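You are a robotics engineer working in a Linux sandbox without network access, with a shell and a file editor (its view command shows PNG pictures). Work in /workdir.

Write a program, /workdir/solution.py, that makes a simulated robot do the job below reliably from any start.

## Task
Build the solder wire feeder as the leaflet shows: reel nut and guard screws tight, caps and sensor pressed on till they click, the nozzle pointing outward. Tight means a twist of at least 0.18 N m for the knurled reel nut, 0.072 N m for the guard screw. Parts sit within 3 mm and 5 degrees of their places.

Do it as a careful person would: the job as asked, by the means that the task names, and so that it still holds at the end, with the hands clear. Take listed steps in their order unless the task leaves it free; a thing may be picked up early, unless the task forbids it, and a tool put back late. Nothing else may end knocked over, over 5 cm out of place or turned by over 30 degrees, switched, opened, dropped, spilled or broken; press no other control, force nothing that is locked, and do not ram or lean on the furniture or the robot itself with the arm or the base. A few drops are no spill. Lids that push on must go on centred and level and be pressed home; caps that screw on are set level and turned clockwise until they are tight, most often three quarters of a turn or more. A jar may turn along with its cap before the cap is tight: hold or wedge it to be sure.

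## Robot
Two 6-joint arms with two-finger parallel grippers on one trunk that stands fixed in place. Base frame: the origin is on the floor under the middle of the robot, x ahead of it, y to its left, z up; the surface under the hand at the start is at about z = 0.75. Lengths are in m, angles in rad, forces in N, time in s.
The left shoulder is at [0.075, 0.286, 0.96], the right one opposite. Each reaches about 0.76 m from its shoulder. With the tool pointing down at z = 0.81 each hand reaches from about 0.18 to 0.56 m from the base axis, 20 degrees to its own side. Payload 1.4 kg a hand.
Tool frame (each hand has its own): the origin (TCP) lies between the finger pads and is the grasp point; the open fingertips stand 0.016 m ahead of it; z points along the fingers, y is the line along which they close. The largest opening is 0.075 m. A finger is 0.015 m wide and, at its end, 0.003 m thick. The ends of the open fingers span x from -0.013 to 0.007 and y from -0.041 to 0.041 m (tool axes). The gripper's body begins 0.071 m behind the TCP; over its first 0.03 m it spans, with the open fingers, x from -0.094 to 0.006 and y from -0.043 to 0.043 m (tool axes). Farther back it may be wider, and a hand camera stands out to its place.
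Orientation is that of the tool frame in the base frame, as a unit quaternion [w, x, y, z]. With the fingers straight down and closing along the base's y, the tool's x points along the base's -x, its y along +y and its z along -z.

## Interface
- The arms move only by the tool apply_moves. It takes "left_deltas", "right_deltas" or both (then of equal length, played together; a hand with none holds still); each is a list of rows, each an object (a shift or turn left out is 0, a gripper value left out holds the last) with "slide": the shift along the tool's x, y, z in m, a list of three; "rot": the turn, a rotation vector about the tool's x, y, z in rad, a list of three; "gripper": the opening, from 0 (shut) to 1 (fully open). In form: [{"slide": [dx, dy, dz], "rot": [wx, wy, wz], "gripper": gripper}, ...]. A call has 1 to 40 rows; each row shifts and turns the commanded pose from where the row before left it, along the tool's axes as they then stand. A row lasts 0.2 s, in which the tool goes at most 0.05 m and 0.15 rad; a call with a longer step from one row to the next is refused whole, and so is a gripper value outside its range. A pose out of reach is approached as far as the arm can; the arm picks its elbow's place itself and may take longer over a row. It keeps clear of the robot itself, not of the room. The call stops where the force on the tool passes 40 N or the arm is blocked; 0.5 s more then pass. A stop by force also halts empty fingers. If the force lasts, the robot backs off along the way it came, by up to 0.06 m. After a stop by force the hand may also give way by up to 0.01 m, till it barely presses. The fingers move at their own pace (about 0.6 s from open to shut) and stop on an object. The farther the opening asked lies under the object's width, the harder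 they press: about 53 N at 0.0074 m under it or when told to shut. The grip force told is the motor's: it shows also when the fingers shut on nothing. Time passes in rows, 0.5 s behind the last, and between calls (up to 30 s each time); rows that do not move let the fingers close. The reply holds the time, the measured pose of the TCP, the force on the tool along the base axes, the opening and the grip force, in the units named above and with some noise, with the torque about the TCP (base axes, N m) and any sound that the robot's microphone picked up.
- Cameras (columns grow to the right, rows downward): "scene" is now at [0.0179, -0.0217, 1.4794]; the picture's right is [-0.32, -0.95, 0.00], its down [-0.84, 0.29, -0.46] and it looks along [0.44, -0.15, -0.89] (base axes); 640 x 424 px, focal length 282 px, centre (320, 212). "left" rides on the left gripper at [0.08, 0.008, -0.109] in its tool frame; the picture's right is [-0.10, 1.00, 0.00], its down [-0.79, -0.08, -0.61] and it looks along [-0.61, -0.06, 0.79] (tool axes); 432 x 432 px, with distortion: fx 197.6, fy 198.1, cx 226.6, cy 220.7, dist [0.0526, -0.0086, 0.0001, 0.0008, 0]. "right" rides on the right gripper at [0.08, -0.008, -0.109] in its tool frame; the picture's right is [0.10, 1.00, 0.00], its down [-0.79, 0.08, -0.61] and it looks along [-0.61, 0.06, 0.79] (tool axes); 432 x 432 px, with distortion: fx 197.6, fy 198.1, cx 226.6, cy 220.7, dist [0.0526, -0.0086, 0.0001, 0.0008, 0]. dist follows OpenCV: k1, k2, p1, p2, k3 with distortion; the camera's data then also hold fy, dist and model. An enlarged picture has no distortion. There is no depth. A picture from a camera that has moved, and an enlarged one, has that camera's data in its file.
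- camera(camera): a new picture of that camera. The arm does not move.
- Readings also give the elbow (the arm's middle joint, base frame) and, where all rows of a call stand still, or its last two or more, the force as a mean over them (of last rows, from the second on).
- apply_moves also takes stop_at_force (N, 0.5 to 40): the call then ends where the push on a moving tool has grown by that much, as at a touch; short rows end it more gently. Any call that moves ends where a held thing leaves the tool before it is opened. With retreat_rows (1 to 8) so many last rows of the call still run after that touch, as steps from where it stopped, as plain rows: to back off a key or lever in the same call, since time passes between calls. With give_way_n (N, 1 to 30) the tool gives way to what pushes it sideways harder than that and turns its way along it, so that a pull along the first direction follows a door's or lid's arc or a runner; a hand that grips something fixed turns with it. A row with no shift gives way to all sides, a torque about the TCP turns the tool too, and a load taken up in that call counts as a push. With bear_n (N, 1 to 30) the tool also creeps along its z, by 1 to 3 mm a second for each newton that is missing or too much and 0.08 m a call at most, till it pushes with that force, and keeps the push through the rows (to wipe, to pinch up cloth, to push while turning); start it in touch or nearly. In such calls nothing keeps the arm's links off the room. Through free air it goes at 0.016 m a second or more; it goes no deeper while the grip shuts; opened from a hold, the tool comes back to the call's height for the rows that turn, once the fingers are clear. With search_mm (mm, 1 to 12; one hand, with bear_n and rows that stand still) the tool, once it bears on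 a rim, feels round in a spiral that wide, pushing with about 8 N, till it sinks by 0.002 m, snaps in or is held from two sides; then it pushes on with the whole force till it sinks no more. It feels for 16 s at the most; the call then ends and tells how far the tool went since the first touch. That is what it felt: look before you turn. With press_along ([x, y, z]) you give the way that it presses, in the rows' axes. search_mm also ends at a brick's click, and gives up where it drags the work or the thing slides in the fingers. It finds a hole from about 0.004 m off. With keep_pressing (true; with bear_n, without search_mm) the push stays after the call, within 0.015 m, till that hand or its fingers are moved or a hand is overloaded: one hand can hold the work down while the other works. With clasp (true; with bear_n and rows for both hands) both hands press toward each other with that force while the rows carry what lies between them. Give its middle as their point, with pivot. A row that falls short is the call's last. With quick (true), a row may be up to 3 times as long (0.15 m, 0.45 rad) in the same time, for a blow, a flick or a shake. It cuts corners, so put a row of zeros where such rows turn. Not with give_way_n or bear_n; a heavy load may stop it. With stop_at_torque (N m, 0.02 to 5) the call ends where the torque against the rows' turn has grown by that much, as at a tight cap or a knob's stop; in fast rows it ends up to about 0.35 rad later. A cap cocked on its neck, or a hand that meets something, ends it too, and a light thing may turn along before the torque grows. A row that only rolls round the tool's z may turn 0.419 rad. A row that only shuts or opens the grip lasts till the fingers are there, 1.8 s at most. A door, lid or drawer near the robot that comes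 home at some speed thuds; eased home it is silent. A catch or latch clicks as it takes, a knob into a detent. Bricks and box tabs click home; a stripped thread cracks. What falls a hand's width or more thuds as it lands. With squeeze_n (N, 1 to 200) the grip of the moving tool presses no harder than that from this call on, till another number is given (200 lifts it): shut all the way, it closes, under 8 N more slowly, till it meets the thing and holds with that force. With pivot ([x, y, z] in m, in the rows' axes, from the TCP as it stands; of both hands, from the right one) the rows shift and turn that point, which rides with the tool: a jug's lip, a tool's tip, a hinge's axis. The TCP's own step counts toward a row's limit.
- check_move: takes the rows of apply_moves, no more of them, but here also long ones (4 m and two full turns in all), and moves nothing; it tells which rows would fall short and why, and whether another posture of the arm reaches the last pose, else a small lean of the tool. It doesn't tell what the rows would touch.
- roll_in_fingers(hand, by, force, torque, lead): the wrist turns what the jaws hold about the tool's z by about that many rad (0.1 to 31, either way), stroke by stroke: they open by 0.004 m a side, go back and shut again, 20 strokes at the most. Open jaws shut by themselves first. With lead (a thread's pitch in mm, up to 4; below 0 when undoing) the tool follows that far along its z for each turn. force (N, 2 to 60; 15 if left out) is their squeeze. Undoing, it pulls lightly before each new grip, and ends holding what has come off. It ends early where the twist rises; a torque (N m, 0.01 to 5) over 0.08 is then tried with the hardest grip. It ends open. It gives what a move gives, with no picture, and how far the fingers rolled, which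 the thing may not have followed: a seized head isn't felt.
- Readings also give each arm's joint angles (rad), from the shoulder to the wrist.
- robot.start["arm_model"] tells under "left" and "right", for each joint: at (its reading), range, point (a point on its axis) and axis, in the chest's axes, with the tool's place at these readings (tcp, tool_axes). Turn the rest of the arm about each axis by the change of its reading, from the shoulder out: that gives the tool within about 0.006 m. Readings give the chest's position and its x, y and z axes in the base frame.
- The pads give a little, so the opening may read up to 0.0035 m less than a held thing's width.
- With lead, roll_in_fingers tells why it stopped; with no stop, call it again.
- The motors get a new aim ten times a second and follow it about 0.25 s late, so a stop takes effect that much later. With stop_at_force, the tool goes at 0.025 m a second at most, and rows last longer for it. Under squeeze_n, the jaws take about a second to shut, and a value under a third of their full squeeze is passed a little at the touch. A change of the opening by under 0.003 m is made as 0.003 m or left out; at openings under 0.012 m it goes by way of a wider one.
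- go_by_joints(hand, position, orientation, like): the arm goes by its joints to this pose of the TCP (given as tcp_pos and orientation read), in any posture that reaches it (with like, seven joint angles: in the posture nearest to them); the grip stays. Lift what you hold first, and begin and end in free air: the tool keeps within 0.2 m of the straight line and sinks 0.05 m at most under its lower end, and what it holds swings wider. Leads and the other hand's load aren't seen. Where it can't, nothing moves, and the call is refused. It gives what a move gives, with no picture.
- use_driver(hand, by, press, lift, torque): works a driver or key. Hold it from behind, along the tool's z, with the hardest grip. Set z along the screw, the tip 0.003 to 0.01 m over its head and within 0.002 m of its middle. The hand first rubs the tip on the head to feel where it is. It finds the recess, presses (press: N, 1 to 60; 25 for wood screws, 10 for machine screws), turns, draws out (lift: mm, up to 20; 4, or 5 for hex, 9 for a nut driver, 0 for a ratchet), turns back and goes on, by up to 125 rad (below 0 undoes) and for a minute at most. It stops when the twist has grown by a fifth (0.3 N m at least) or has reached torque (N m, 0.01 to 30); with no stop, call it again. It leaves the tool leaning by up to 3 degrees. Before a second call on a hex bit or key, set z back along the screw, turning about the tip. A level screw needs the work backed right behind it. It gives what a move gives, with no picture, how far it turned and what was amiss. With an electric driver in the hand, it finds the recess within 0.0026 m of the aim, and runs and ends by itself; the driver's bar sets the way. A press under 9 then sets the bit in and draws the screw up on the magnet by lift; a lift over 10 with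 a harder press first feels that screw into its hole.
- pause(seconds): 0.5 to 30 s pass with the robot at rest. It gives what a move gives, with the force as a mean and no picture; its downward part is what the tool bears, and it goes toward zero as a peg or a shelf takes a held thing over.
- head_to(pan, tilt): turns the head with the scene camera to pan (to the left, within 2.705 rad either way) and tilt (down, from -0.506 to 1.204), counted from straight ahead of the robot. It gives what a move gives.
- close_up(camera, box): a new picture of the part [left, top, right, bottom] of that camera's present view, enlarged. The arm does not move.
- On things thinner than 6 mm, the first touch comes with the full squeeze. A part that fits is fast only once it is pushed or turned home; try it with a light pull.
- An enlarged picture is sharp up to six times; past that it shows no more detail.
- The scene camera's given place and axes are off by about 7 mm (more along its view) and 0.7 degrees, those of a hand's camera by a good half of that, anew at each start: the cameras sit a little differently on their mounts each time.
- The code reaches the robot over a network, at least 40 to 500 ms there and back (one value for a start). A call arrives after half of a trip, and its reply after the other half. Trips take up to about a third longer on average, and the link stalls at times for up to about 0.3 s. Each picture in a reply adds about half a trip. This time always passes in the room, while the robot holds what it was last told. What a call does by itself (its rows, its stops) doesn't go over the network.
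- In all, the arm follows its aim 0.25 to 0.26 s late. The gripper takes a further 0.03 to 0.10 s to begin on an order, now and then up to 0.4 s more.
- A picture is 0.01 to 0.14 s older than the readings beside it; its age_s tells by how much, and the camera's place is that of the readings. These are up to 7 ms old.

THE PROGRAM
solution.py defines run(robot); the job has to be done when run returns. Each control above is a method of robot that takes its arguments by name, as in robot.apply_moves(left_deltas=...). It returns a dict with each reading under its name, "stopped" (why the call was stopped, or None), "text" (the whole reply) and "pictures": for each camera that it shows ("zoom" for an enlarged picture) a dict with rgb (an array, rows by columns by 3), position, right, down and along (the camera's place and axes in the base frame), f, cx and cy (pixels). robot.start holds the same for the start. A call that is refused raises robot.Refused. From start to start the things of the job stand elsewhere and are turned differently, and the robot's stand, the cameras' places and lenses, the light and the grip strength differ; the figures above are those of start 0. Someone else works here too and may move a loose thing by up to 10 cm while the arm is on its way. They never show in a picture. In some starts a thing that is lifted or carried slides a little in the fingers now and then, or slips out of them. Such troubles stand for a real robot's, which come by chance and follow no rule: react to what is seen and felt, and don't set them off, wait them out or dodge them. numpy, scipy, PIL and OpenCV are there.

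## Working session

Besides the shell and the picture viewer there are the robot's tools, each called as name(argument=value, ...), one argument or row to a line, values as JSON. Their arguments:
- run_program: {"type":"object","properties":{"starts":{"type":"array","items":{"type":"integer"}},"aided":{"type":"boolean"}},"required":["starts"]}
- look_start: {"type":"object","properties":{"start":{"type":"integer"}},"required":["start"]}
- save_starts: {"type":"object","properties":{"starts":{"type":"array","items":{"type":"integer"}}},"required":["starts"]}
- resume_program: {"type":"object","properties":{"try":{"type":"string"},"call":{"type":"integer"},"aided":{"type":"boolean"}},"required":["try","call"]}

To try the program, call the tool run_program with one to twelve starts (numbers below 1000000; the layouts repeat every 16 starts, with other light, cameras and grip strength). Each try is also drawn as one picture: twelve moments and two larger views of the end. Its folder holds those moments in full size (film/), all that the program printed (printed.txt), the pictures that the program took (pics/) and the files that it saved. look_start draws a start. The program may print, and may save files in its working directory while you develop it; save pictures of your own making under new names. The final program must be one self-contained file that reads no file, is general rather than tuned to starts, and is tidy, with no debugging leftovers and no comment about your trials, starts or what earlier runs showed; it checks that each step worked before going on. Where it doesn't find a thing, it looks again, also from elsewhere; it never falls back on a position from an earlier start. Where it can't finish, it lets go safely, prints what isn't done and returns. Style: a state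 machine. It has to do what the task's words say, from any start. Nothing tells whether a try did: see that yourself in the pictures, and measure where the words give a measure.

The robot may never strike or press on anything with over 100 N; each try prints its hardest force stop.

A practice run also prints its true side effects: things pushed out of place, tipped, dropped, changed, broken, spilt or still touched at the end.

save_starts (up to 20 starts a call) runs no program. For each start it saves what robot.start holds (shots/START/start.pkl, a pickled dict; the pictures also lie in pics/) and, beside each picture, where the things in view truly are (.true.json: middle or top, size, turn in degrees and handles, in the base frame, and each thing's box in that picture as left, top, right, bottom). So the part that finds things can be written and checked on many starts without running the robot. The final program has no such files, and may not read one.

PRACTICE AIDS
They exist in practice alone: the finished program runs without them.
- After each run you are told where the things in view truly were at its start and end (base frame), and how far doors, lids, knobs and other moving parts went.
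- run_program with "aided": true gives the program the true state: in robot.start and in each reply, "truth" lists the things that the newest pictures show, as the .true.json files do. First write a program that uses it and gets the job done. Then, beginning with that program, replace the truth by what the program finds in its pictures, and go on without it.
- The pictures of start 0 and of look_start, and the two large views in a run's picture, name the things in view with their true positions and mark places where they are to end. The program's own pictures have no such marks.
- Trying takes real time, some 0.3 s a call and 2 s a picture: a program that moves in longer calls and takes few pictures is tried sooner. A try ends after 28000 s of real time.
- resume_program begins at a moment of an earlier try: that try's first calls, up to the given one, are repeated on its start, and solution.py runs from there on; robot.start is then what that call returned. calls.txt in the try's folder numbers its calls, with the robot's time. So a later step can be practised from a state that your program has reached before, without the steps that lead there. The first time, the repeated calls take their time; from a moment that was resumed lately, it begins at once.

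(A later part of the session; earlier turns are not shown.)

```bash
cd /workdir && cat src/j_job.py; cat dev_tail.py build.py fast.py
```

```text
# ---------------------------------------------------------------- the job

PECKS = np.array([(0, 0), (1, 0), (-1, 0), (0, 1), (0, -1), (2, 0), (-2, 0)])


class Job(Cell):
    """The state machine. Each state is a method that returns the next one."""

    def __init__(self, robot):
        super().__init__(robot)
        self.todo, self.tries, self.barred, self.trouble = list(STEPS), Counter(), [], None
        self.picture = self.found = self.hiding = self.last_seen = None
        self.arm = self.part = self.move = self.turning = self.target = self.sighted = None

    def advance(self, state):
        try:
            return state()
        except Stuck as trouble:
            if self.trouble:
                return self.report
            self.trouble = trouble
            return self.give_up

    @property
    def step(self):
        return self.todo[0]

    def count(self, what):
        """Count something that happens within the present step, and tell how often it has."""
        self.tries[len(self.todo), what] += 1
        return self.tries[len(self.todo), what]

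    def attempt(self, failure, most):
        count = self.count(failure)
        if count > most:
            raise Stuck(failure.format(self.step.kind.name))
        return count

    def wanted(self):
        """How many parts of each kind have to be lying about."""
        kinds = Counter(step.kind for step in dict.fromkeys(self.todo) if step not in self.fitted)
        return kinds - Counter(arm.holding for arm in self.arms)

    def missing(self):
        return self.wanted() - Counter(part.kind for part in self.loose)

    def planner(self, part):
        relief = self.relief(part)
        spots = free_spots(relief, self.bench, part.kind.shape.radius)
        return Planner(self.arms, relief, part.kind, self.step.goals(self.chassis), self.step.rise, spots, self.barred)

    def best_move(self, part):
        planner = self.planner(part)
        frame = grounded(part.kind.shape, part.pose, self.level)
        move = planner.plan(frame)
        if move.cost == np.inf:
            planner.relief = self.relief()
            move = planner.snatch(frame)
        return move

    def still_holds(self):
        return self.arm.width > self.move.width - 4 * MM

    def carry(self, rise):
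        """Carry the held part to that height over its goal and see how it sits in the fingers; true if all went well."""
        arm, tool = self.arm, self.move.goal @ inv(self.arm.held)
        if self.still_holds() and not self.go(arm, shift(z=rise) @ tool):
            self.barred += [(arm, tool)] * self.still_holds()
            return False
        if self.still_holds():
            self.sight_held(arm)
        return self.still_holds()

    def let_go(self, rise):
        arm = self.arm
        arm.glide(arm.tool, trust=0.0)
        arm.grip(self.relief().roomy(arm.tool, self.move.opening))
        arm.holding = None
        arm.glide(arm.tool_at(ascent(arm, arm.joints, arm.tool[2, 3] + rise)[-1]))

    # ---- states: finding out where things are

    def begin(self):
        rows = {arm.name + "_deltas": arm.rows([np.linspace(arm.joints, PARKED, 30)]) for arm in self.arms}
        count = max(map(len, rows.values()))
        self.link("apply_moves", **{key: some + [{}] * (count - len(some)) for key, some in rows.items()})
        self.link("head_to", **HEAD)
        for arm in self.arms:
            arm.aim = arm.read
            if not (arm.find_camera() or arm.find_camera()):
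                raise Stuck("a hand's camera doesn't show its fingers")
        return self.survey

    def survey(self):
        """Take the whole bench in from the head, and find the chassis there."""
        self.attempt("the chassis or the {} isn't found", 8)
        for arm in self.arms:
            self.park(arm)
        self.picture = self.scene_picture()
        coarse, fine = self.from_above(self.picture)
        self.bench = bench_outline(fine, self.level)
        if self.stand is None:
            stand = find_tool_stand(coarse, fine, self.level)
            self.stand = stand.pose if stand and stand.quality > 0.4 else None
        before = None if self.hiding is None else self.chassis
        found = find_chassis(coarse, fine, self.level, self.assembly(), self.on_bench(), before)
        if found.quality < 0.55:
            return self.survey
        if before is not None and np.less(gap(found.pose, before), (0.006, 0.03)).all():
            return self.take_stock
        self.found = found.pose
        self.calibration.place_chassis(found.pose, 0.012, 0.02)
        unknown = fine.cover([self.bench]) & ~fine.green & ~fine.mask(self.things(), 8)
        self.clutter = slabs_of_clutter(fine, unknown, self.level)
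        return self.calibrate if before is None else self.take_stock

    def calibrate(self):
        """See the chassis from several postures of each arm, which shows how arms and head are really set."""
        deck = apply(self.chassis, rectangle(200, 80, DECK + 8) * MM)
        for arm in self.arms:
            earlier = []
            for _ in range(6):
                goal, _ = self.vantage(arm, deck, earlier)
                if goal is None or len(earlier) == 3:
                    break
                self.go(arm, goal)
                if self.sight_chassis(arm, apply(self.chassis, CHASSIS.cloud), 0.02 if earlier else 0.045) is not None:
                    earlier.append(arm.joints)
            if not earlier:
                return self.survey
        self.scene_fix = self.chassis @ inv(self.found) @ self.scene_fix
        if self.stand is not None:
            self.stand = self.chassis @ inv(self.found) @ self.stand
        return self.take_stock

    def take_stock(self):
        """Find the loose parts in the head's picture; known ones that it doesn't show are kept in mind."""
        _, view = self.from_above(self.picture)
        known, self.loose, self.picture, self.bench = self.loose, [], None, bench_outline(view, self.level)
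        found, left = find_parts(view, list(self.wanted()), self.bench, self.things())
        for part in [Part(kind, frame) for _, kind, frame in found] + known:
            if self.missing()[part.kind] and all(norm(part.middle - other.middle) > 0.012 for other in self.loose):
                self.loose.append(part)
        self.clutter = slabs_of_clutter(view, left, self.level)
        points, odds = self.hiding_places(view, left)
        if self.last_seen is not None:
            odds *= 1 + 20 * np.exp(-(norm(points[:, :2] - self.last_seen[:2], axis=1) / 0.1) ** 2)
        self.hiding = points, odds
        return self.search

    def search(self):
        """Look with a hand's camera for what the head's has missed."""
        points, odds = self.hiding
        if not self.missing() or any(arm.holding for arm in self.arms) or not (odds > 0.02).any():
            return self.choose
        sample = points[self.random.choice(len(points), 300, p=odds / odds.sum())]
        close = norm(sample[:, None] - sample, axis=-1) < 0.07
        sample = sample[close[close.sum(1).argmax()]][:40]
        (goal, shown), arm = max(((self.vantage(arm, sample), arm) for arm in self.arms), key=lambda one: one[0][1].sum())
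        odds[norm(points[:, None] - sample, axis=-1).min(1) < 0.015] *= 0.4
        if not shown.any():
            return self.search
        self.go(arm, goal)
        view = arm.look(sample[shown], 0.025)
        patch = circle(0.26, self.level, sample[shown].mean(0), 12)
        found, _ = find_parts(view, list(self.missing()), patch, arm.in_hand() + self.things())
        for score, kind, frame in found:
            if self.missing()[kind] and score > 0.5:
                self.loose.append(Part(kind, frame))
        seen = view.holds(view.pixel(points), 25) & (norm(points - patch.mean(0), axis=1) < 0.12)
        for shape, frame, _ in arm.in_hand() + self.things():
            seen[seen] = ~shape.hides(apply(inv(frame), view.eye), apply(inv(frame), points[seen]), 3 * MM)
        odds[seen] *= 0.02
        return self.search

    # ---- states: bringing a part to its place

    def choose(self):
        if not self.todo:
            return self.finish
        if self.step in self.fitted:
            return self.fasten
        if self.arm and self.arm.holding:
            return self.replan
        plans = [(self.best_move(part), part) for part in self.loose if part.kind is self.step.kind]
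        if not plans:
            return self.survey
        self.move, self.part = min(plans, key=lambda plan: plan[0].cost)
        if self.move.cost == np.inf:
            self.attempt("the {} can't be reached", 2)
            return self.survey
        self.arm = self.move.arm
        return self.pick

    def pick(self):
        self.attempt("the {} can't be picked up", 20)
        part, move, arm, expected = self.part, self.move, self.arm, self.part.pose
        relief, goal = self.relief(part), grounded(part.kind.shape, part.pose, self.level) @ move.approach
        opening = relief.roomy(goal, move.opening) if move.askew is None else move.opening
        if not self.go(arm, shift(z=PICK_RISE) @ goal, opening):
            return self.miss
        view = self.sight_part(arm, part, 0.014)
        if view is None:
            self.barred.append((arm, goal))
            self.loose.remove(part)
            self.last_seen = part.middle
            return self.survey
        distance, angle = gap(expected, part.pose)
        goal = grounded(part.kind.shape, part.pose, self.level + MM) @ move.approach
        if angle > 0.2 or distance > 0.003 and self.relief(part).cost(arm, goal[None], opening, 0.0)[0] > move.cost + 1:
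            return self.choose
        there = self.reach_round(arm, part, move.approach, view)
        off = inv(arm.tool) @ part.pose @ move.approach
        if not there or arm.grip(0, squeeze_n=200) < 2.5 * MM:
            return self.miss
        if move.askew is None and abs(arm.width + MM - move.width) > 2.5 * MM:
            return self.miss
        arm.holding, move.width = part.kind, arm.width + MM
        arm.held = shift(off[0, 3], 0, off[2, 3]) @ ry(rotvec(off)[1]) @ inv(move.grip)
        self.loose.remove(part)
        arm.glide(shift(z=PICK_RISE) @ arm.tool)
        return self.set_aside if move.goal is None else self.hover if move.rest is None else self.stage

    def miss(self):
        """Back away from a grip that didn't work out, and prefer others from now on."""
        self.barred.append((self.arm, self.part.pose @ self.move.approach))
        self.let_go(PICK_RISE)
        return self.choose

    def lost(self):
        self.arm.holding, self.last_seen = None, self.arm.tool[:3, 3]
        return self.survey

    def replan(self):
        """The part has slid in the fingers or the chassis has moved: go on from there, if the hand can."""
        if not self.still_holds():
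            return self.lost
        move = self.planner(self.part).mount_as_held(self.move)
        if move.cost == np.inf:
            return self.set_aside
        self.move = move
        return self.hover

    def set_aside(self):
        if not self.still_holds():
            return self.lost
        self.attempt("the {} can't be put down", 8)
        move = self.planner(self.part).put_down(self.move, self.part.pose[2, :3])
        if move.cost == np.inf:
            raise Stuck("there is no room to put the %s down" % self.part.kind.name)
        self.move = move
        return self.stage

    def stage(self):
        """Set the part down on the bench, to take it anew."""
        arm, move = self.arm, self.move
        if not self.carry(0.02):
            return self.set_aside
        if np.greater(gap(inv(arm.held), move.grip), (0.005, 0.12)).any():
            return self.set_aside
        arm.glide(shift(z=0.007) @ move.goal @ inv(arm.held))
        arm.touch_down()
        print("put", delta(arm.tool @ arm.held, move.goal), arm.reading("ft_force"))
        self.let_go(PICK_RISE)
        self.loose.append(Part(self.part.kind, move.rest))
        return self.finish if self.trouble else self.choose

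    def hover(self):
        """Hold the part over its place and look at both."""
        self.attempt("the {} can't be brought over its place", 40)
        arm, step, move = self.arm, self.step, self.move
        self.target = inv(self.chassis) @ move.goal
        if not self.carry(step.rise):
            return self.replan
        self.sighted = self.sight_place(arm, step)
        if self.sighted is None:
            return self.survey
        needed = self.sighted @ self.target @ inv(arm.held)
        return self.replan if np.greater(gap(needed, move.goal @ move.grip), (0.005, 0.08)).any() else self.insert

    def insert(self):
        """Lower the part onto its place; each further try aims a little to another side."""
        arm, step, clicks = self.arm, self.step, self.link.clicks
        tries = self.attempt("the {} won't go on", 3 * len(PECKS)) - 1
        across = unit((self.sighted @ self.target @ inv(arm.held))[:3, 1] * (1, 1, 0))
        aside = step.play * PECKS[tries % len(PECKS)] @ [np.cross(across, UP), across]

        def tool(height):
            return shift(*aside + (height - step.release) * UP) @ self.sighted @ self.target @ inv(arm.held)

        def height():
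            print("  at", delta(arm.tool, tool(step.release)), arm.reading("ft_force"))
            return arm.tool[2, 3] - tool(0)[2, 3] + FLEX * max(arm.push, 0)

        if not arm.settle(tool(step.entry + 3 * MM), 0.6 * MM, 1.5 * MM, 4):
            self.barred.append((arm, tool(step.release)))
            return self.replan
        arm.glide(tool(max(step.entry - 8 * MM, step.release - 3 * MM)), 0.07, 0.0)
        entered = height() < step.entry + (2 if step.shallow else -3) * MM
        if entered and step.entry - step.release > 9 * MM:
            arm.glide(tool(step.release - 3 * MM), 0.14, 0.0)
        if step.clicks and self.link.clicks == clicks and self.still_holds():
            arm.press(18 + 5 * (tries // len(PECKS)))
            height()
            arm.press(4)
        seated = self.link.clicks > clicks if step.clicks else entered and height() < step.release + 4 * MM
        if not self.still_holds():
            return self.release
        if seated and (step is not REEL_NUT or self.thread_catches()):
            return self.release
        return self.withdraw

    def thread_catches(self):
        """Turn the nut on as far as the hand can, and try it with a light pull."""
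        arm, angles = self.arm, radians(np.arange(0, 181, 5))
        tools = turned(arm.aimed, rz(-angles), (arm.tool @ arm.held)[:3, 3])
        free = self.relief().cost(arm, shift(z=5 * MM) @ tools, self.move.opening, 0.025) < 3
        tools[:, 2, 3] -= self.step.pitch * angles / (2 * pi)
        count = 3 + np.argmin(np.r_[free[3:], False])
        arm.play(arm.rows([arm.nearest(tools[:count])], 0.6) + STILL, 0.0, stop_at_torque=self.step.torque / 2)
        print("  caught after", 5 * count, arm.tool[2, 3] - (self.sighted @ self.target @ inv(arm.held))[2, 3], arm.reading("ft_force"))
< truncated lines 322-346 >
...   if seen is None:
            return self.gone
        off = (seen - self.fitted[step])[:3, 3]
        astray = off[2] > (3 if step.pitch else 4.5) * MM or step.kind is GUARD and norm(off[:2]) > 1.8 * MM
        if astray and self.count("astray") <= 2:
            self.sighted, self.target = chassis, seen
            return self.fasten if tightened else self.retake
        self.todo.pop(0)
        return self.choose

    def retake(self):
        """Take hold again of a part that sits askew in its place."""
        arm, tool = self.arm, self.sighted @ self.target @ inv(self.arm.held)
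        self.go(arm, shift(z=self.step.rise) @ tool, self.move.opening)
        arm.settle(tool, 1.3 * MM, MM)
        arm.grip(0, squeeze_n=200)
        arm.holding = self.step.kind
        del self.fitted[self.step]
        return self.withdraw

    def gone(self):
        """The part isn't in its place: it has to be found and set on again."""
        if self.step.pitch and self.todo.count(self.step) == 1:
            self.todo.insert(0, self.step)
        self.last_seen = (self.chassis @ self.fitted.pop(self.step))[:3, 3]
        return self.survey

    # ---- states: tightening

    def fasten(self):
        """Bring the open fingers round a screw's head or the nut."""
        self.attempt("the {} can't be gripped to turn it", 6)
        step, relief = self.step, self.relief(self.step)
        point, width = step.place(self.chassis, step.floor)[:3, 3], step.kind.holds[0][1]
        turning = max((Turning(arm, relief, point, width, tilt) for arm, tilt in product(self.arms, TILTS)),
                      key=lambda one: one.worth)
        if turning.worth == -np.inf:
            raise Stuck("the %s can't be reached to turn it" % step.kind.name)
        self.turning, self.arm, arm = turning, turning.arm, turning.arm
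        print("  turning", arm.name, round(degrees(turning.span)), tilt_of(turning.tool))
        self.go(arm, turning.at(0, 0.03), turning.opening)
        self.sighted = self.sight_place(arm, step)
        if self.sighted is None:
            return self.survey
        turning.point = step.place(self.sighted, step.floor)[:3, 3]
        if norm(turning.point - point) > 0.006:
            return self.fasten
        arm.settle(turning.at(0, 0.007), 1.2 * MM, 2 * MM)
        if step.kind is SCREW:
            floor = arm.touch_down()
            print("  floor", floor - turning.point[2], arm.reading("ft_force"))
            turning.point[2] = floor + 1.2 * MM
            arm.glide(turning.at(0, 2.5 * MM))
        return self.stroke

    def stroke(self):
        """Turn clockwise once: briskly while it runs free, slowly and with the full grip once it is snug."""
        step, turning, arm = self.step, self.turning, self.arm
        self.attempt("the {} won't come tight", 12 + int(24 * pi / turning.span))
        arm.settle(turning.at(0), 1.0 * MM, 0.5 * MM)
        if abs(arm.grip(0, squeeze_n=200 if turning.snug else step.squeeze) - turning.width + MM) > 2 * MM:
            arm.grip(turning.opening)
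            arm.glide(turning.at(0, 0.03))
            return self.fasten if self.sight_fitted(arm, step)[1] is not None or self.count("unseen") < 3 else self.gone
        span, pace, share = (min(turning.span, 0.9), 0.2, 1.0) if turning.snug else (turning.span, 0.9, 0.6)
        sink = 0.5 * MM + step.pitch * span / (2 * pi)
        arm.play(arm.rows([turning.arc((0, span), (0, -sink))], pace), 0.0, stop_at_torque=share * step.torque)
        angle, resists = turning.angle(), "torque" in (self.link.reply["stopped"] or "")
        turning.done += angle
        print("  turned %.0f of %.0f" % (degrees(angle), degrees(turning.done)), resists, "w%.1f" % (arm.width * 1000),
              (arm.tool - turning.at(angle))[:3, 3] * 1000, arm.reading("ft_force"), arm.reading("torque") * 100)
        tight, turning.snug = turning.snug and resists, resists
        legs = [turning.arc((angle, angle), (0, 4 * MM)), turning.arc((angle, 0), (4 * MM, 4 * MM))]
        arm.play([{"gripper": turning.opening / FULLY_OPEN}] + arm.rows(legs))
        if not tight:
            return self.stroke
        arm.glide(turning.at(0, 0.03))
        self.fitted[step] = step.place(np.eye(4), step.seat)
        return self.check

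    # ---- states: the end

    def give_up(self):
        return self.set_aside if self.arm and self.arm.holding else self.finish

    def finish(self):
        for arm in self.arms:
            self.park(arm)
        return self.report

    def report(self):
        if self.todo:
            undone = [("tighten the " if step in self.fitted or step in self.todo[:k] else "fit the ") + step.kind.name
                      for k, step in enumerate(self.todo)]
            print(f"Stopped: {self.trouble}. Not done: {', '.join(undone)}.")
        else:
            print("The feeder is built.")


def run(robot):
    job = Job(robot)
    state = job.begin
    while state:
        state = job.advance(state)


# ================================================================ DEV
import pickle, io, base64, time, traceback, os, zlib
np.set_printoptions(precision=1, suppress=True, linewidth=200)
_print = print
KINDS = DISC, COLLAR, NUT, PINCH_ROLLER, DRIVE_ROLLER, REEL, CAP, INLET, NOZZLE, SENSOR, GUARD, SCREW
_carrying=Shape.carrying
def _carry(self,things):
    w=_carrying(self,things); w.load=[([k.shape for k in KINDS].index(s),p.tolist()) for s,p in things]; return w
Shape.carrying=_carry
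class D: calls=0; log=open('log.txt','w'); fits=[]; job=None; n=0; shots=[]
def print(*a):
    D.log.write('[%d %.0fs] '%(D.calls,D.job.link.reply['time_s'] if D.job else 0)+' '.join('%.1fmm'%(x*1000) if isinstance(x,np.floating) else str(x) for x in a)+'\n'); D.log.flush()
def _names():
    return {**{id(k):('kind',i) for i,k in enumerate(KINDS)},**{id(k):('step',i) for i,k in enumerate(STEPS)},**{id(k.shape):('shape',i) for i,k in enumerate(KINDS)},id(CHASSIS):('g','CHASSIS'),id(TOOL_STAND):('g','TOOL_STAND'),id(DECK_PLATE):('g','DECK_PLATE'),
            **{id(v):('g',k) for k,v in globals().items() if isinstance(v,type) and v.__module__==__name__}}
def dumps(obj,robot=None):
    names=_names()
    class P(pickle.Pickler):
        def persistent_id(self,o):
            if robot is not None and o is robot: return ('robot',0)
            if type(o) is Shape and hasattr(o,'load'): return ('asm',o.load)
            if type(o) is Shape and id(o) not in names: return ('jaws',getattr(o,'width',75))
            return names.get(id(o))
    f=io.BytesIO(); P(f).dump(obj); return f.getvalue()
def loads(b,robot=None):
    class U(pickle.Unpickler):
        def persistent_load(self,p):
            t,i=p
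            return robot if t=='robot' else KINDS[i] if t=='kind' else STEPS[i] if t=='step' else KINDS[i].shape if t=='shape' else jaws_shape(i) if t=='jaws' else CHASSIS.carrying([(KINDS[k].shape,np.array(p)) for k,p in i]) if t=='asm' else globals()[i]
    return U(io.BytesIO(b)).load()
_js=jaws_shape
def jaws_shape(w):
    s=_js(w); s.width=w; return s
_call=Link.__call__
def _logged(self,control,**a):
    D.calls+=1
    r=_call(self,control,**a)
    extra=[l for l in r['text'].split('\n') if not any(l.startswith(p) for p in ('time_s','left_','right_','chest','head pan','left joints allow','right joints allow','stops so far','hardest press'))]
    if control not in('close_up','camera') and (r['stopped'] or extra) and 'torque grew' not in (r['stopped'] or ''): print('  ',control,{k:v for k,v in a.items() if 'deltas' not in k and k!='press_along'},'->',(' | '.join(extra) or r['stopped']).replace('; the commanded pose is now the measured one','')[:400])
    if 'truth' in r: D.truth=r['truth']
    return r
Link.__call__=_logged
_look=Arm.look
def _looked(self,*a,**k):
    p=self.read; v=_look(self,*a,**k)
    v.tag=D.calls; v.tool=self.tool; v.width=self.width; return v
Arm.look=_looked
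def keep_view(name,view,**data):
    if not hasattr(view,'tag'): return
    f='v%03d'%view.tag
    if not os.path.exists(f+'.jpg'): cv2.imwrite(f+'.jpg',np.uint8(view.rgb)[...,::-1],[cv2.IMWRITE_JPEG_QUALITY,98,cv2.IMWRITE_JPEG_SAMPLING_FACTOR,cv2.IMWRITE_JPEG_SAMPLING_FACTOR_444])
    D.shots.append(dict(data,name=name,tag=view.tag,f=view.f,cx=view.centre[0]+.5,cy=view.centre[1]+.5,camera=view.camera,tool=view.tool,width=view.width))
def delta(a,b,m=np.zeros(3),ax=np.eye(3)): return '%s %s'%((apply(a,m)-apply(b,m))@ax*1000,degrees(rotvec(a@inv(b)))@ax)
_fl=fit_lying
def fit_lying(view,kind,frame,span,others,*a,**k):
    s,T=_fl(view,kind,frame,span,others,*a,**k)
    if hasattr(view,'tag') and view.size[0]==432:
        print('   lying',kind.name,'%.2f'%s,delta(kind.nearest_turn(T,frame),frame,kind.shape.middle)); keep_view('lying',view,kind=kind,shape=kind.shape,start=frame,pose=T,others=others,q=s)
    return s,T
_fh=fit_held
def fit_held(view,kind,expected,tool,others,*a,**k):
    F=_fh(view,kind,expected,tool,others,*a,**k)
    print('   held',kind.name,'%.2f w%.1f'%(F.quality,view.width*1000),delta(F.pose,expected,kind.shape.middle,tool[:3,:3])); keep_view('held',view,kind=kind,shape=kind.shape,start=expected,pose=F.pose,others=others,q=F.quality)
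    return F
_Fi=Fit.__init__
def _fi(self,views,shape,start,leeway,others=(),*a,**k):
    _Fi(self,views,shape,start,leeway,others,*a,**k); self.view=views[0]; self.args=dict(shape=shape,start=start,others=others); D.last=self
Fit.__init__=_fi
_learn=Calibration.learn
def _learned(self,arm,fit):
    print('   chassis',arm.name,'%.2f %d'%(fit.quality,fit.length),delta(fit.pose,self.chassis(),apply(inv(fit.pose),arm.tool[:3,3])))
    keep_view('chassis',fit.view,pose=fit.pose,q=fit.quality,**fit.args); _learn(self,arm,fit)
Calibration.learn=_learned
_sc=Cell.sight_chassis
def _sighted(self,*a,**k):
    r=_sc(self,*a,**k)
    if r is None: F=D.last; print('   chassis NOT SEEN %.2f %d'%(F.quality,F.length)); keep_view('nochassis',F.view,pose=F.pose,q=F.quality,**F.args)
    return r
Cell.sight_chassis=_sighted
_settle=Arm.settle
def _settled(self,goal,*a,**k):
    c=D.calls; r=_settle(self,goal,*a,**k); (r and D.calls-c<4) or print('   settle',D.calls-c,r,delta(self.tool,goal)); return r
Arm.settle=_settled
def tilt_of(T): return round(degrees(np.arctan2(-T[2,0],-T[2,2])))
RESUME=None; SKIP=True; D.troubles=[]
Link.clicks=0
FAST=False; ONLY=None
TRUE={'brake disc':'brake disc','collar':'reel collar','reel nut':'knurled reel nut','reel':'solder wire reel','nozzle':'outlet nozzle','sensor':'wire sensor','guard':'roller guard'}
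def true_of(name,near):
    T=getattr(D,'truth',None)
    if isinstance(T,dict): T=T.get('things') or [t for v in T.values() for t in (v if isinstance(v,list) else [])]
    c=[t for t in T or [] if t['name']==TRUE.get(name,name)]
    return min(c,key=lambda t:norm(t['centre']-near)) if c else None
def true_rel(job,kind,near):
    c=true_of('feeder chassis',near); p=true_of(kind.name,near)
    if c: D.tc=c
    c=getattr(D,'tc',None)
    if not c or not p: return None
    C=shift(*c['centre'][:2],.75)@rz(radians(c['yaw']))
    return apply(inv(C),p['centre']),p['tilt'],wrap(p['yaw']-c['yaw'],360/kind.folds)
def hook(job,state):
    name=state.__name__
    if ONLY and name=='begin': job.todo=[s for i,s in enumerate(STEPS) if i in ONLY]
    if name=='insert':
        T=job.arm.tool@job.arm.held; m=apply(T,job.step.kind.shape.middle); t=true_rel(job,job.step.kind,m)
        if t: print('   truth-est',(t[0]-apply(inv(job.sighted),m))*1000,'tilt',t[1],'est %.0f'%degrees(np.arccos(T[2,2])),'yaw %.0f'%(t[2]-wrap(degrees(heading((inv(job.sighted)@T)[:,0])),360/job.step.kind.folds)))
    if getattr(D,'checked',None):
        s=D.checked; D.checked=None; m=apply(s.place(np.eye(4),s.seat),s.kind.shape.middle); t=true_rel(job,s.kind,apply(job.chassis,m))
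        if t: print('   truth-seat',(t[0]-m)*1000,'tilt',t[1],'yaw %.0f'%t[2])
    if name=='check': D.checked=job.step
    if FAST and name=='stroke' and job.turning.done>radians(FAST):
        job.arm.glide(job.turning.at(0,0.03)); job.todo.pop(0); return job.choose
    return state
def run(robot):
    if RESUME:
        D.calls,name,job=loads(zlib.decompress(base64.b64decode(RESUME)),robot); job.link.reply={**job.link.reply,**robot.start}; state=getattr(job,name)
    else: job=Job(robot); state=job.begin
    D.job=job; states={}; t0=time.time()
    try:
        while state:
            state=hook(job,state)
            if not state: break
            name=state.__name__; txt=''
            if name=='pick': m=job.move; txt='%s %s cost %.1f %s tilt %d>%d %s'%(job.part.kind.name,job.part.pose[:3,3]*1000,m.cost,m.arm.name,tilt_of(job.part.pose@m.approach),0 if m.goal is None else tilt_of(m.goal@m.grip),'SNATCH %d'%degrees(gap(m.askew,m.grip)[1]) if m.goal is None else 'mount' if m.rest is None else 'stage %s'%(m.rest[:2,3]*1000))
            if name not in('stroke','choose'): print(name.upper(),txt)
            cpu=time.process_time()
            if getattr(job,'picture',None) is None:
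                keep=job.link.reply; job.link.reply={k:v for k,v in keep.items() if k not in('pictures','truth','arm_model')}; states[D.calls,name]=zlib.compress(dumps((D.calls,name,job),robot)); job.link.reply=keep
            state=job.advance(state)
            if time.process_time()-cpu>8: print('   cpu %.0fs'%(time.process_time()-cpu))
            if state and state.__name__=='give_up': print('TROUBLE',job.trouble); D.troubles.append(str(job.trouble))
            if state and state.__name__=='finish' and job.trouble and SKIP and job.todo and len(D.troubles)<4 and job.hiding is not None:
                job.trouble=None; s=job.todo.pop(0); job.todo=[t for t in job.todo if t is not s]; state=job.choose
            if name in('take_stock','search'): print('   stock',len(job.loose),'missing',[k.name for k in job.missing()])
    except Exception as e:
        print(traceback.format_exc()); _print('ERROR',repr(e))
    finally:
        open('views.pkl','wb').write(dumps(D.shots)); pickle.dump(states,open('states.pkl','wb'))
        _print(D.troubles,'left',len(job.todo),'calls',D.calls,'sim %.0fs real %.0fs'%(job.link.reply['time_s'],time.time()-t0))
import sys,glob,pickle,base64
# build.py            final program
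# build.py dev [exp.py] [RUNDIR CALL STATE]
src=''.join(open(f).read().rstrip('\n')+'\n\n\n' for f in sorted(glob.glob('/workdir/src/[a-z]_*.py'))).rstrip('\n')+'\n'
a=sys.argv[1:]
if a:
    src+=open('/workdir/dev_tail.py').read(); a=a[1:]
    if a and a[0].endswith('.py'): src+=open(a[0]).read(); a=a[1:]
    if a:
        S=pickle.load(open(glob.glob(f'/workdir/runs/{a[0]}*/states.pkl')[0],'rb')); k=[k for k in S if k[0]==int(a[1]) and (len(a)<3 or k[1]==a[2])][0]
        src+='RESUME=%r\n'%base64.b64encode(S[k]).decode(); print('resume',k)
open('/workdir/solution.py','w').write(src); compile(src,'s','exec'); print(len(src.split('\n')),'lines')
FAST=150
```

```bash
cd /workdir && sed -n 318,350p src/j_job.py; cat lg.py ed.py dv.py; cat t37.py t41.py t42.py t31.py
```

```text
        tools[:, 2, 3] -= self.step.pitch * angles / (2 * pi)
        count = 3 + np.argmin(np.r_[free[3:], False])
        arm.play(arm.rows([arm.nearest(tools[:count])], 0.6) + STILL, 0.0, stop_at_torque=self.step.torque / 2)
        print("  caught after", 5 * count, arm.tool[2, 3] - (self.sighted @ self.target @ inv(arm.held))[2, 3], arm.reading("ft_force"))
        return arm.is_held_down()

    def withdraw(self):
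        """Lift a part that didn't go on; after a round of tries it is put down to be taken anew."""
        arm, step = self.arm, self.step
        arm.glide(shift(z=(self.sighted @ self.target)[2, 3] + step.rise - (arm.tool @ arm.held)[2, 3]) @ arm.aimed, 0.3, 0.0)
        return self.hover if self.tries[len(self.todo), "the {} won't go on"] % len(PECKS) else self.set_aside

    def release(self):
        self.let_go(self.step.rise)
        self.fitted[self.step] = self.target
        return self.check

    def check(self):
        """See that the part sits where it should by now, from elsewhere too if need be."""
        step, arm, tightened = self.step, self.arm, self.step.pitch and self.todo.count(self.step) == 1
        chassis, seen = self.sight_fitted(arm, step)
        if seen is None:
            goal, _ = self.vantage(arm, apply(self.chassis @ self.fitted[step], step.kind.shape.cloud[::7]) + 3 * MM * UP)
            if goal is not None and self.go(arm, goal):
                chassis, seen = self.sight_fitted(arm, step)
        if chassis is None:
            self.todo.pop(0)
            return self.survey
        if seen is None:
            return self.gone
        off = (seen - self.fitted[step])[:3, 3]
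        astray = off[2] > (3 if step.pitch else 4.5) * MM or step.kind is GUARD and norm(off[:2]) > 1.8 * MM
        if astray and self.count("astray") <= 2:
import sys,re,glob
# lg.py RUN [from to]  : full lines in range;  without range: one line per pick
f=glob.glob('/workdir/runs/%s*/log.txt'%sys.argv[1])[0]; L=[l for l in re.sub(r'( \| )?(stops so far|hardest press)[^|\n]*?(?= \||\n)','',open(f).read()).replace('->  | ','-> ').split('\n') if not l.endswith('-> ')]
def sq(s): return re.sub(r'\[ +','[',re.sub(r' +',' ',s)).replace('-0. ','0 ').replace('. ',' ').replace('.]',']').replace(' ]',']')
if sys.argv[2:]:
    for l in L:
        m=re.match(r'\[(\d+) (\d+)s\]',l)
        if not m or int(sys.argv[2])<=int(m.group(1))<=int(sys.argv[3]): print(sq(re.sub(r'^\[(\d+) \d+s\]',r'\1',l))[:230])
else:
    out=''; n=0
    for l in L:
        m=re.match(r'\[(\d+) (\d+)s\] (.*)',l)
        if not m: out+='\n'+l if l else ''; continue
        c,t,r=m.groups(); w=r.split()
        if n and w[0]!='turned': out+=' (%d strokes %s)'%(n,last); n=0
        if w[0]=='turned': n+=1; last=w[3]
        elif w[0]=='PICK': out+='\n%s %ss %s'%(c,t,re.sub(r'\[.*?\] cost ','',r[5:],count=1).replace('right tilt ','r').replace('left tilt ','l').replace(' mount',''))
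        elif w[0]=='FASTEN': out+='\n%s %ss FASTEN'%(c,t)
        elif w[0] in('MISS','LOST','SURVEY','REPLAN','SET_ASIDE','GIVE_UP'): out+=' %s@%s'%(w[0],c)
        elif w[0] in('INSERT','SEARCH'): out+=' '+w[0][0]
        elif w[0]=='TROUBLE' or w[0]=='The': out+=' '+r
        elif w[0]=='seated': out+=' seat'+w[1]+'/'+re.search(r'\[(.*?)\]',r).group(1).split()[2]
        elif w[0]=='truth-est': out+=' e'+re.search(r'\[(.*?)\]',r).group(0)
        elif w[0]=='truth-seat':
            v=[float(x) for x in re.search(r'\[(.*?)\]',r).group(1).split()]
            if max(map(abs,v))>1.6 or int(w[-3])>2: out+=' TRUE'+r.split('truth-seat')[1]
        elif w[0]=='pull': out+=' '+r
        elif w[0] in('RETAKE','GONE'): out+=' %s@%s'%(w[0],c)
        elif w[0]=='turning': out+=' '+' '.join(w[1:])
        elif w[0]=='stock' and '[]' not in r: out+=' '+r.split('missing')[1]
        elif 'NOT SEEN' in r: out+=' NOCHASSIS@'+c
        elif w[0] in('lying','held') and float(re.search(r' (\d\.\d\d)',r).group(1))<.6: out+=' %s%s@%s'%(w[0],re.search(r' (\d\.\d\d)',r).group(1),c)
        elif '->' in r: out+=' snap%s'%re.search(r'\d+',r).group() if r.endswith('heard: snap') and 'bear' in r else ' search@'+c if 'search_mm' in r else ' {%s@%s}'%(r.split('->')[1].strip()[:70],c)
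    print(sq(out))
def sub(f,a,b):
    f='/workdir/src/'+f+'.py' if '.' not in f else f
    s=open(f).read(); assert s.count(a)==1,(f,s.count(a),a); open(f,'w').write(s.replace(a,b))
def between(f,a,b,new):
    f='/workdir/src/'+f+'.py' if '.' not in f else f
    s=open(f).read(); assert s.count(a)==1,(f,s.count(a),a); i=s.index(a); j=len(s) if b is None else s.index(b,i+len(a)); open(f,'w').write(s[:i]+new+s[j:])
import pickle, json, glob, os, sys
_g={'__name__':'sol'}
for _f in sorted(glob.glob('/workdir/src/[a-z]_*.py')): exec(compile(open(_f).read(),_f,'exec'),_g)
_g['KINDS']=tuple(_g[k] for k in 'DISC COLLAR NUT PINCH_ROLLER DRIVE_ROLLER REEL CAP INLET NOZZLE SENSOR GUARD SCREW'.split())
globals().update({k:v for k,v in _g.items() if k!='__name__'})
def campose(pic): return camera_pose(pic)
def ortho(T): return T
def view_of(pic): return View(pic,campose(pic))
def view_file(f):
    p=json.load(open(f+'.json')); p['rgb']=cv2.imread(f+'.png')[...,::-1].copy(); return view_of(p)
def loads(b,robot=None):
    import io
    class U(pickle.Unpickler):
        def persistent_load(self,p):
            t,i=p
            return robot if t=='robot' else KINDS[i] if t=='kind' else STEPS[i] if t=='step' else KINDS[i].shape if t=='shape' else jaws_shape(i) if t=='jaws' else CHASSIS.carrying([(KINDS[k].shape,np.array(p)) for k,p in i]) if t=='asm' else _g[i]
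    return U(io.BytesIO(b)).load()
def rundir(r): return glob.glob(f'/workdir/runs/{r}*')[0]
def shots(r):
    d=rundir(r); S=loads(open(d+'/views.pkl','rb').read())
    for s in S: s['view']=View(dict(s,rgb=cv2.imread(d+'/v%03d.jpg'%s['tag'])[...,::-1]),s['camera'])
    return S
def state(r,call,name=None):
    import zlib
    S=pickle.load(open(rundir(r)+'/states.pkl','rb')); k=[k for k in S if k[0]==call and name in(None,k[1])][0]
    return loads(zlib.decompress(S[k]))[2]
def delta(a,b,m=np.zeros(3),ax=np.eye(3)): return '%s %s'%((apply(a,m)-apply(b,m))@ax*1000,degrees(rotvec(a@inv(b)))@ax)
def draw(v,items,k=1,others=(),text=''):
    im=cv2.resize(np.uint8(v.rgb.clip(0,255)),None,fx=k,fy=k,interpolation=cv2.INTER_CUBIC)
    for sh,T in items:
        _,px,n,l=v.outline(sh,T,others,most=5000)
        for p in px: cv2.circle(im,tuple(np.int32(((p+.5)*k-.5)*8)),4,(255,0,255),-1,cv2.LINE_AA,3)
    cv2.putText(im,text,(4,16),0,.55,(255,255,0),2)
    return im
def sheet(ims,cols,f='/workdir/tmp/a.png',scale=1):
    h=max(i.shape[0] for i in ims); w=max(i.shape[1] for i in ims)
    M=np.zeros((h*((len(ims)+cols-1)//cols),w*cols,3),np.uint8)
    for k,i in enumerate(ims): M[k//cols*h:k//cols*h+i.shape[0],k%cols*w:k%cols*w+i.shape[1]]=i
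    if scale!=1: M=cv2.resize(M,None,fx=scale,fy=scale,interpolation=cv2.INTER_AREA)
    cv2.imwrite(f,M[...,::-1])
np.set_printoptions(precision=2,suppress=True,linewidth=170)

def tilt_of(T): return round(degrees(np.arctan2(-T[2,0],-T[2,2])))
np.set_printoptions(precision=1, suppress=True, linewidth=200)
from dv import *
import re,glob
for r in sys.argv[1:]:
  for d in sorted(glob.glob('runs/%s*'%r)):
    run=d.split('/')[1]; L=open(d+'/log.txt').read().split('\n'); S=shots(run)
    for l in L:
        m=re.match(r'\[(\d+) \d+s\] +truth-est \[(.*?)\] tilt (\d+)',l)
        if not m: continue
        c=int(m.group(1)); e=np.array(m.group(2).split(),float); job=state(run,c,'insert'); job=job[-1] if isinstance(job,tuple) else job
        arm=job.arm; T=arm.tool; e=job.sighted[:3,:3]@e
        side=unit(T[:3,1]*(1,1,0)); fw=np.cross(side,UP); A=np.array([fw,side,UP])
        h=[s for s in S if s['name']=='held' and s['tag']<=c][-1]; mid=h['shape'].middle
        est=apply(T@arm.held,mid); raw=apply(h['pose'],mid)-est; ray=unit(est-(T@arm.mount)[:3,3])
        print(run[-2:],c,'%-12s'%job.step.kind.name,arm.name[0],'%3d'%tilt_of(T),'err',A@e,'raw',A@raw*1000,'ray',A@ray,'along %.1f raw %.1f q%.2f'%(e@ray,raw@ray*1000,h['q']))
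from dv import *
ims=[]; mode=sys.argv[1]; sel=sys.argv[2:]
for d in sorted(glob.glob('runs/02[13]_*')):
    r=d.split('/')[1]; seen=set()
    try: S=shots(r)
    except Exception as e: continue
    for s in S:
        if s['shape'] is not SCREW.shape or s['name']!=mode or s['tag'] in seen: continue
        seen.add(s['tag']); v=s['view']
        if mode=='held': F=fit_held(v,SCREW,s['start'],s['tool'],s['others']); q,T=F.quality,F.pose; r[2]=='3' and print(r[-2:],s['tag'],delta(T,s['start'],np.zeros(3),s['tool'][:3,:3]),end=' | ')
        else:
            st=s['start'] if abs(s['start'][2,2])<.9 else shift(*s['start'][:2,3],apply(s['start'],SCREW.shape.cloud)[:,2].min())@SCREW.rests[0]
            q,T=fit_lying(v,SCREW,st,.014,s['others'],6)
        p=v.pixel(apply(T,SCREW.shape.middle)); h=.013*v.scale(T[:3,3]); v=v.cut(p-h,p+h)
        im=draw(v,[(SCREW.shape,T)],190/(2*h),others=s['others'],text='%s %d %.2f/%.2f'%(r[2]+r[-2:],s['tag'],q,s['q'])); ims.append(im)
print(len(ims)); sheet(ims[:54],9)
from dv import *
import re,glob
R={}
for r in sys.argv[1:]:
  for d in sorted(glob.glob('runs/%s*'%r)):
    run=d.split('/')[1]; L=open(d+'/log.txt').read().split('\n'); S=shots(run)
    for l in L:
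        m=re.match(r'\[(\d+) \d+s\] +truth-est \[(.*?)\] tilt (\d+)',l)
        if not m: continue
        c=int(m.group(1)); e=np.array(m.group(2).split(),float); job=state(run,c,'insert')
        arm=job.arm; T=arm.tool; e=job.sighted[:3,:3]@e; k=job.step.kind
        side=unit(T[:3,1]*(1,1,0)); fw=np.cross(side,UP); A=np.array([fw,side,UP])
        h=[s for s in S if s['name']=='held' and s['tag']<=c][-1]; mid=k.shape.middle
        true=apply(T@arm.held,mid)+e*MM; F=fit_held(h['view'],k,h['start'],h['tool'],h['others'])
        ray=unit(true-h['view'].eye); err=(apply(F.pose,mid)-true)*1000
        R.setdefault(k.name,[]).append((err@ray,(apply(h['start'],mid)-true)@ray*1000))
        if k is SCREW or norm(err)>3: print(run[-2:],c,k.name,tilt_of(T),'fit-true',A@err,'q%.2f tilt %.0f true %s'%(F.quality,degrees(np.arccos(F.pose[2,2])),m.group(3)))
for k,v in R.items(): v=np.array(v); print(k,len(v),'fit',np.round(np.median(v[:,0]),1),np.round(v[:,0].std(),1),'prior',np.round(np.median(v[:,1]),1),np.round(v[:,1].std(),1))
from dv import *
ims=[]
for a in sys.argv[1:]:
    r,tags=a.split(':'); S=shots(r)
    for s in S:
        if any(int(t.split('-')[0])<=s['tag']<=int(t.split('-')[-1]) for t in tags.split(',')): ims.append(draw(s['view'],[(s['shape'],s['pose'])],others=s['others'],text='%s %d %s %.2f'%(r[-2:],s['tag'],s['name'],s['q'])))
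n=len(ims); sheet(ims,min(n,3) if n<7 else 4 if n<13 else 6,scale=1 if n<7 else .85 if n<13 else .7)
```

```bash
cd /workdir && python lg.py 023_start58 215 420 | cut -c1-220
```

```text
215 lying nozzle 0.81 [-0.2 -1.3 -4.2] [-0.3 -0.1 1]
221 STAGE 
223 held nozzle 0.88 w21.1 [-1.4 -0.1 0.5] [0 0.9 0.1]
225 put [3.1 -3.8 -1.8] [-0.9 -0.5 -0.2] [-1.1 1.8 5.2]
228 PICK nozzle [361.2 -2.6 749.8] cost 0.6 right tilt 20>20 mount
231 lying nozzle 0.85 [8.1 -3.6 -0.7] [0.2 0 -0.3]
236 HOVER 
238 held nozzle 0.84 w21.1 [-0.7 0.1 -1.2] [-0.2 -0.9 0.4]
239 chassis right 0.82 3286 [0.8 -0.9 -0.2] [0.1 -0.4 -0.4]
239 truth-est [-1.5 -0.5 0.3] tilt 0 est 1 yaw -0
239 INSERT 
243 settle 4 True [1.2 0.3 -0.1] [0.1 -0.1 -0.2]
244 at [0.5 -0.4 0.7] [0.1 0.1 -0.3] [0.5 0.1 1.6]
244 at [0.5 -0.4 0.7] [0.1 0.1 -0.3] [0.5 0.1 1.6]
244 RELEASE 
247 CHECK 
248 chassis right 0.84 3164 [0.9 -1.2 0.7] [0.2 -0.4 -0.3]
249 seated 0.81 [0.1 -0.3 -1.1] [-0.4 0.3 -0.1]
249 truth-seat [-0.5 -1.1 0] tilt 0 yaw 0
249 PICK guard [271.3 -414.9 750.3] cost 0.4 right tilt 0>0 mount
251 lying guard 0.94 [-3.2 2.1 0.5] [-0.8 0.9 0.1]
254 touch 2.1mm 1.7mm [0.1 0.8 7.8]
259 HOVER 
261 held guard 0.93 w45.1 [-2 0.1 2.1] [0.1 -0.3 0.3]
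262 chassis right 0.77 1841 [0.9 -0.8 0] [-0.3 0.2 0]
262 truth-est [-0.1 -0.9 0.4] tilt 1 est 1 yaw -1
262 INSERT 
266 settle 4 True [1 0.1 0.6] [-0.1 0 0.1]
267 at [-0.6 0.4 -1] [0 0.1 0.1] [0.1 1.2 5.8]
267 at [-0.6 0.4 -1] [0 0.1 0.1] [0.1 1.2 5.8]
267 RELEASE 
270 CHECK 
271 chassis right 0.82 1787 [0.6 0.4 0.8] [-0.4 0.3 0.2]
272 seated 0.92 [-0.5 -0.3 -1.1] [0.5 -0.5 0]
272 truth-seat [0.1 -0.9 0] tilt 0 yaw 0
272 cpu 12s
272 PICK guard screw [338.1 -265.6 766.2] cost 0.1 right tilt 10>0 SNATCH 0
274 lying guard screw 0.34 [-1.5 1.5 -0.9] [-0.1 0 0]
274 lying guard screw 0.61 [-0.5 2.5 -0.1] [0 0 121.2]
274 PICK guard screw [338.8 -442.3 752] cost 4.2 right tilt 0>0 stage [296.1 -76.8]
276 lying guard screw 0.70 [-3.5 4.3 -0.2] [0 0 -8.5]
279 touch 1.0mm 0.1mm [-2.4 1 5.9]
283 STAGE 
285 held guard screw 0.86 w14.9 [-1.7 3.6 2] [0.6 -0.7 -3.5]
287 put [0.9 -0.9 1.3] [-0.1 0 -0.2] [-0.2 -0.8 5.8]
290 PICK guard screw [296.1 -76.8 752.1] cost 1.4 right tilt -20>59 mount
292 lying guard screw 0.57 [-1.8 -4.3 0.3] [0 0 -1]
292 lying guard screw 0.39 [0.1 -2.1 -0.1] [-0.1 0 0]
295 touch 4.0mm 2.8mm [-0.4 0.7 5.9]
299 HOVER 
301 held guard screw 0.84 w7.7 [-0.5 0 1.6] [0 -0.4 0]
302 chassis right 0.86 2685 [-2.1 -0.4 -0.4] [-0.1 -0.1 0]
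302 truth-est [1.6 0.1 -0.3] tilt 1 est 0 yaw -1
302 INSERT 
306 settle 4 True [0.7 0.5 1] [0.1 -0.1 -0.1]
307 at [1.4 0.9 -1.4] [0.2 -0.4 -0.1] [-2.2 -0.6 3.5]
307 at [1.4 0.9 -1.4] [0.2 -0.4 -0.1] [-2.2 -0.6 3.5]
307 RELEASE 
310 CHECK 
311 chassis right 0.67 2426 [-0.3 0 0] [0.1 0.1 -0.1]
312 seated 0.74 [0.3 -0.1 -1.5] [0.2 -1 0]
312 truth-seat [1.8 -0.9 7] tilt 6 yaw -2
312 PICK guard screw [333.5 -256.4 753] cost 5.3 right tilt 10>10 stage [296.1 -76.8]
314 lying guard screw 0.17 [7.4 3.4 -0.1] [0 0 -94.5]
314 lying guard screw 0.22 [0.4 5 0.7] [0 0 -0]
314 SURVEY 
325 TAKE_STOCK 
325 stock 5 missing []
325 SEARCH 
325 stock 5 missing []
325 cpu 9s
325 PICK guard screw [338.9 -264.9 766.1] cost 0.1 right tilt 11>0 SNATCH 0
327 lying guard screw 0.32 [-2.3 2.2 0.1] [0 0 -0]
327 lying guard screw 0.65 [-0.7 3.6 0.1] [0 0 122.4]
327 PICK guard screw [334 -254.8 753.5] cost 4.5 right tilt 0>0 stage [376 -5]
329 lying guard screw 0.68 [0.5 2.4 -4.5] [0 0 -0.1]
333 touch 1.4mm 2.7mm [-1.1 0.8 5.3]
337 STAGE 
339 held guard screw 0.83 w7.7 [-4.3 0.4 5.1] [0 -6.8 0.2]
339 SET_ASIDE 
339 STAGE 
341 held guard screw 0.71 w7.7 [-0.9 0.1 0.8] [0 -1.1 0.1]
343 put [0.5 -0.7 0] [-0.3 -0.1 -0.1] [0.1 1 4.5]
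346 PICK guard screw [366.1 6.8 752.4] cost 4.0 right tilt 0>0 stage [376 -5]
348 lying guard screw 0.71 [1.3 -0.9 -0.7] [-0.1 0 -0.9]
351 touch 2.5mm 1.8mm [0 0.6 5.4]
355 STAGE 
357 held guard screw 0.93 w7.7 [0.2 0.2 1.4] [-0.1 1.3 -0.3]
359 put [0.2 0.6 1] [0.4 0.1 0.2] [1 -0.2 7.1]
362 PICK guard screw [376 -5 752.4] cost 1.4 right tilt -10>69 mount
364 lying guard screw 0.68 [-1 0.7 -4] [0 0 4.9]
367 touch 3.3mm 4.4mm [-2.5 -2.7 6.9]
371 HOVER 
373 held guard screw 0.63 w7.7 [1.3 0.5 0.9] [0 0.3 0.1]
374 chassis right 0.80 2357 [-1.7 -0.4 0.8] [0.2 0.2 -0.7]
374 truth-est [0.7 -1.1 0.1] tilt 4 est 1 yaw -2
374 INSERT 
378 at [2.2 0.9 1.6] [0.5 -0.6 0] [-0.8 0.3 2.7]
378 WITHDRAW 
379 HOVER 
381 held guard screw 0.71 w7.7 [-0.9 0.1 1.5] [0 0 0.1]
382 chassis right 0.78 2311 [-1.3 0.4 0.9] [0.1 -0.1 -0.2]
382 truth-est [0.8 -0.3 0.1] tilt 4 est 1 yaw -1
382 INSERT 
385 at [1.5 1 1.2] [0.9 -0.7 0.1] [0.1 0.5 2.1]
385 WITHDRAW 
386 HOVER 
388 held guard screw 0.74 w7.7 [-0.9 0.1 1.6] [0 0.1 0.1]
389 chassis right 0.75 2321 [-1.1 0.8 0.9] [0.2 0 -0.3]
389 truth-est [0.5 -0.6 0.4] tilt 4 est 0 yaw -1
389 INSERT 
393 at [0.3 1.2 -0.7] [0.4 -0.5 0] [0.3 0.3 2.3]
393 at [0.3 1.2 -0.7] [0.4 -0.5 0] [0.3 0.3 2.3]
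393 RELEASE 
396 CHECK 
397 chassis right 0.72 2273 [-1.4 1.8 0.7] [0.2 0 -0.2]
398 seated 0.68 [0 -0.1 -0.6] [0 -0.2 0.1]
398 truth-seat [1.2 -0.2 7] tilt 10 yaw -2
398 FASTEN 
398 turning right 200 10
400 chassis right 0.81 2547 [2.3 -1.2 0.1] [0.1 0.4 0.4]
403 floor -0.1mm [2.5 1.3 6]
411 chassis right 0.89 2472 [0.5 -0.4 -0.7] [-0.1 0.3 0.3]
412 seated 0.33 [0.3 0 7.5] [-0.2 0.3 0]
412 FASTEN 
412 turning right 200 10
414 chassis right 0.88 2457 [0.5 0.3 0.5] [-0.2 0.3 0.1]
416 floor 0.1mm [4.1 2.7 6.1]
```

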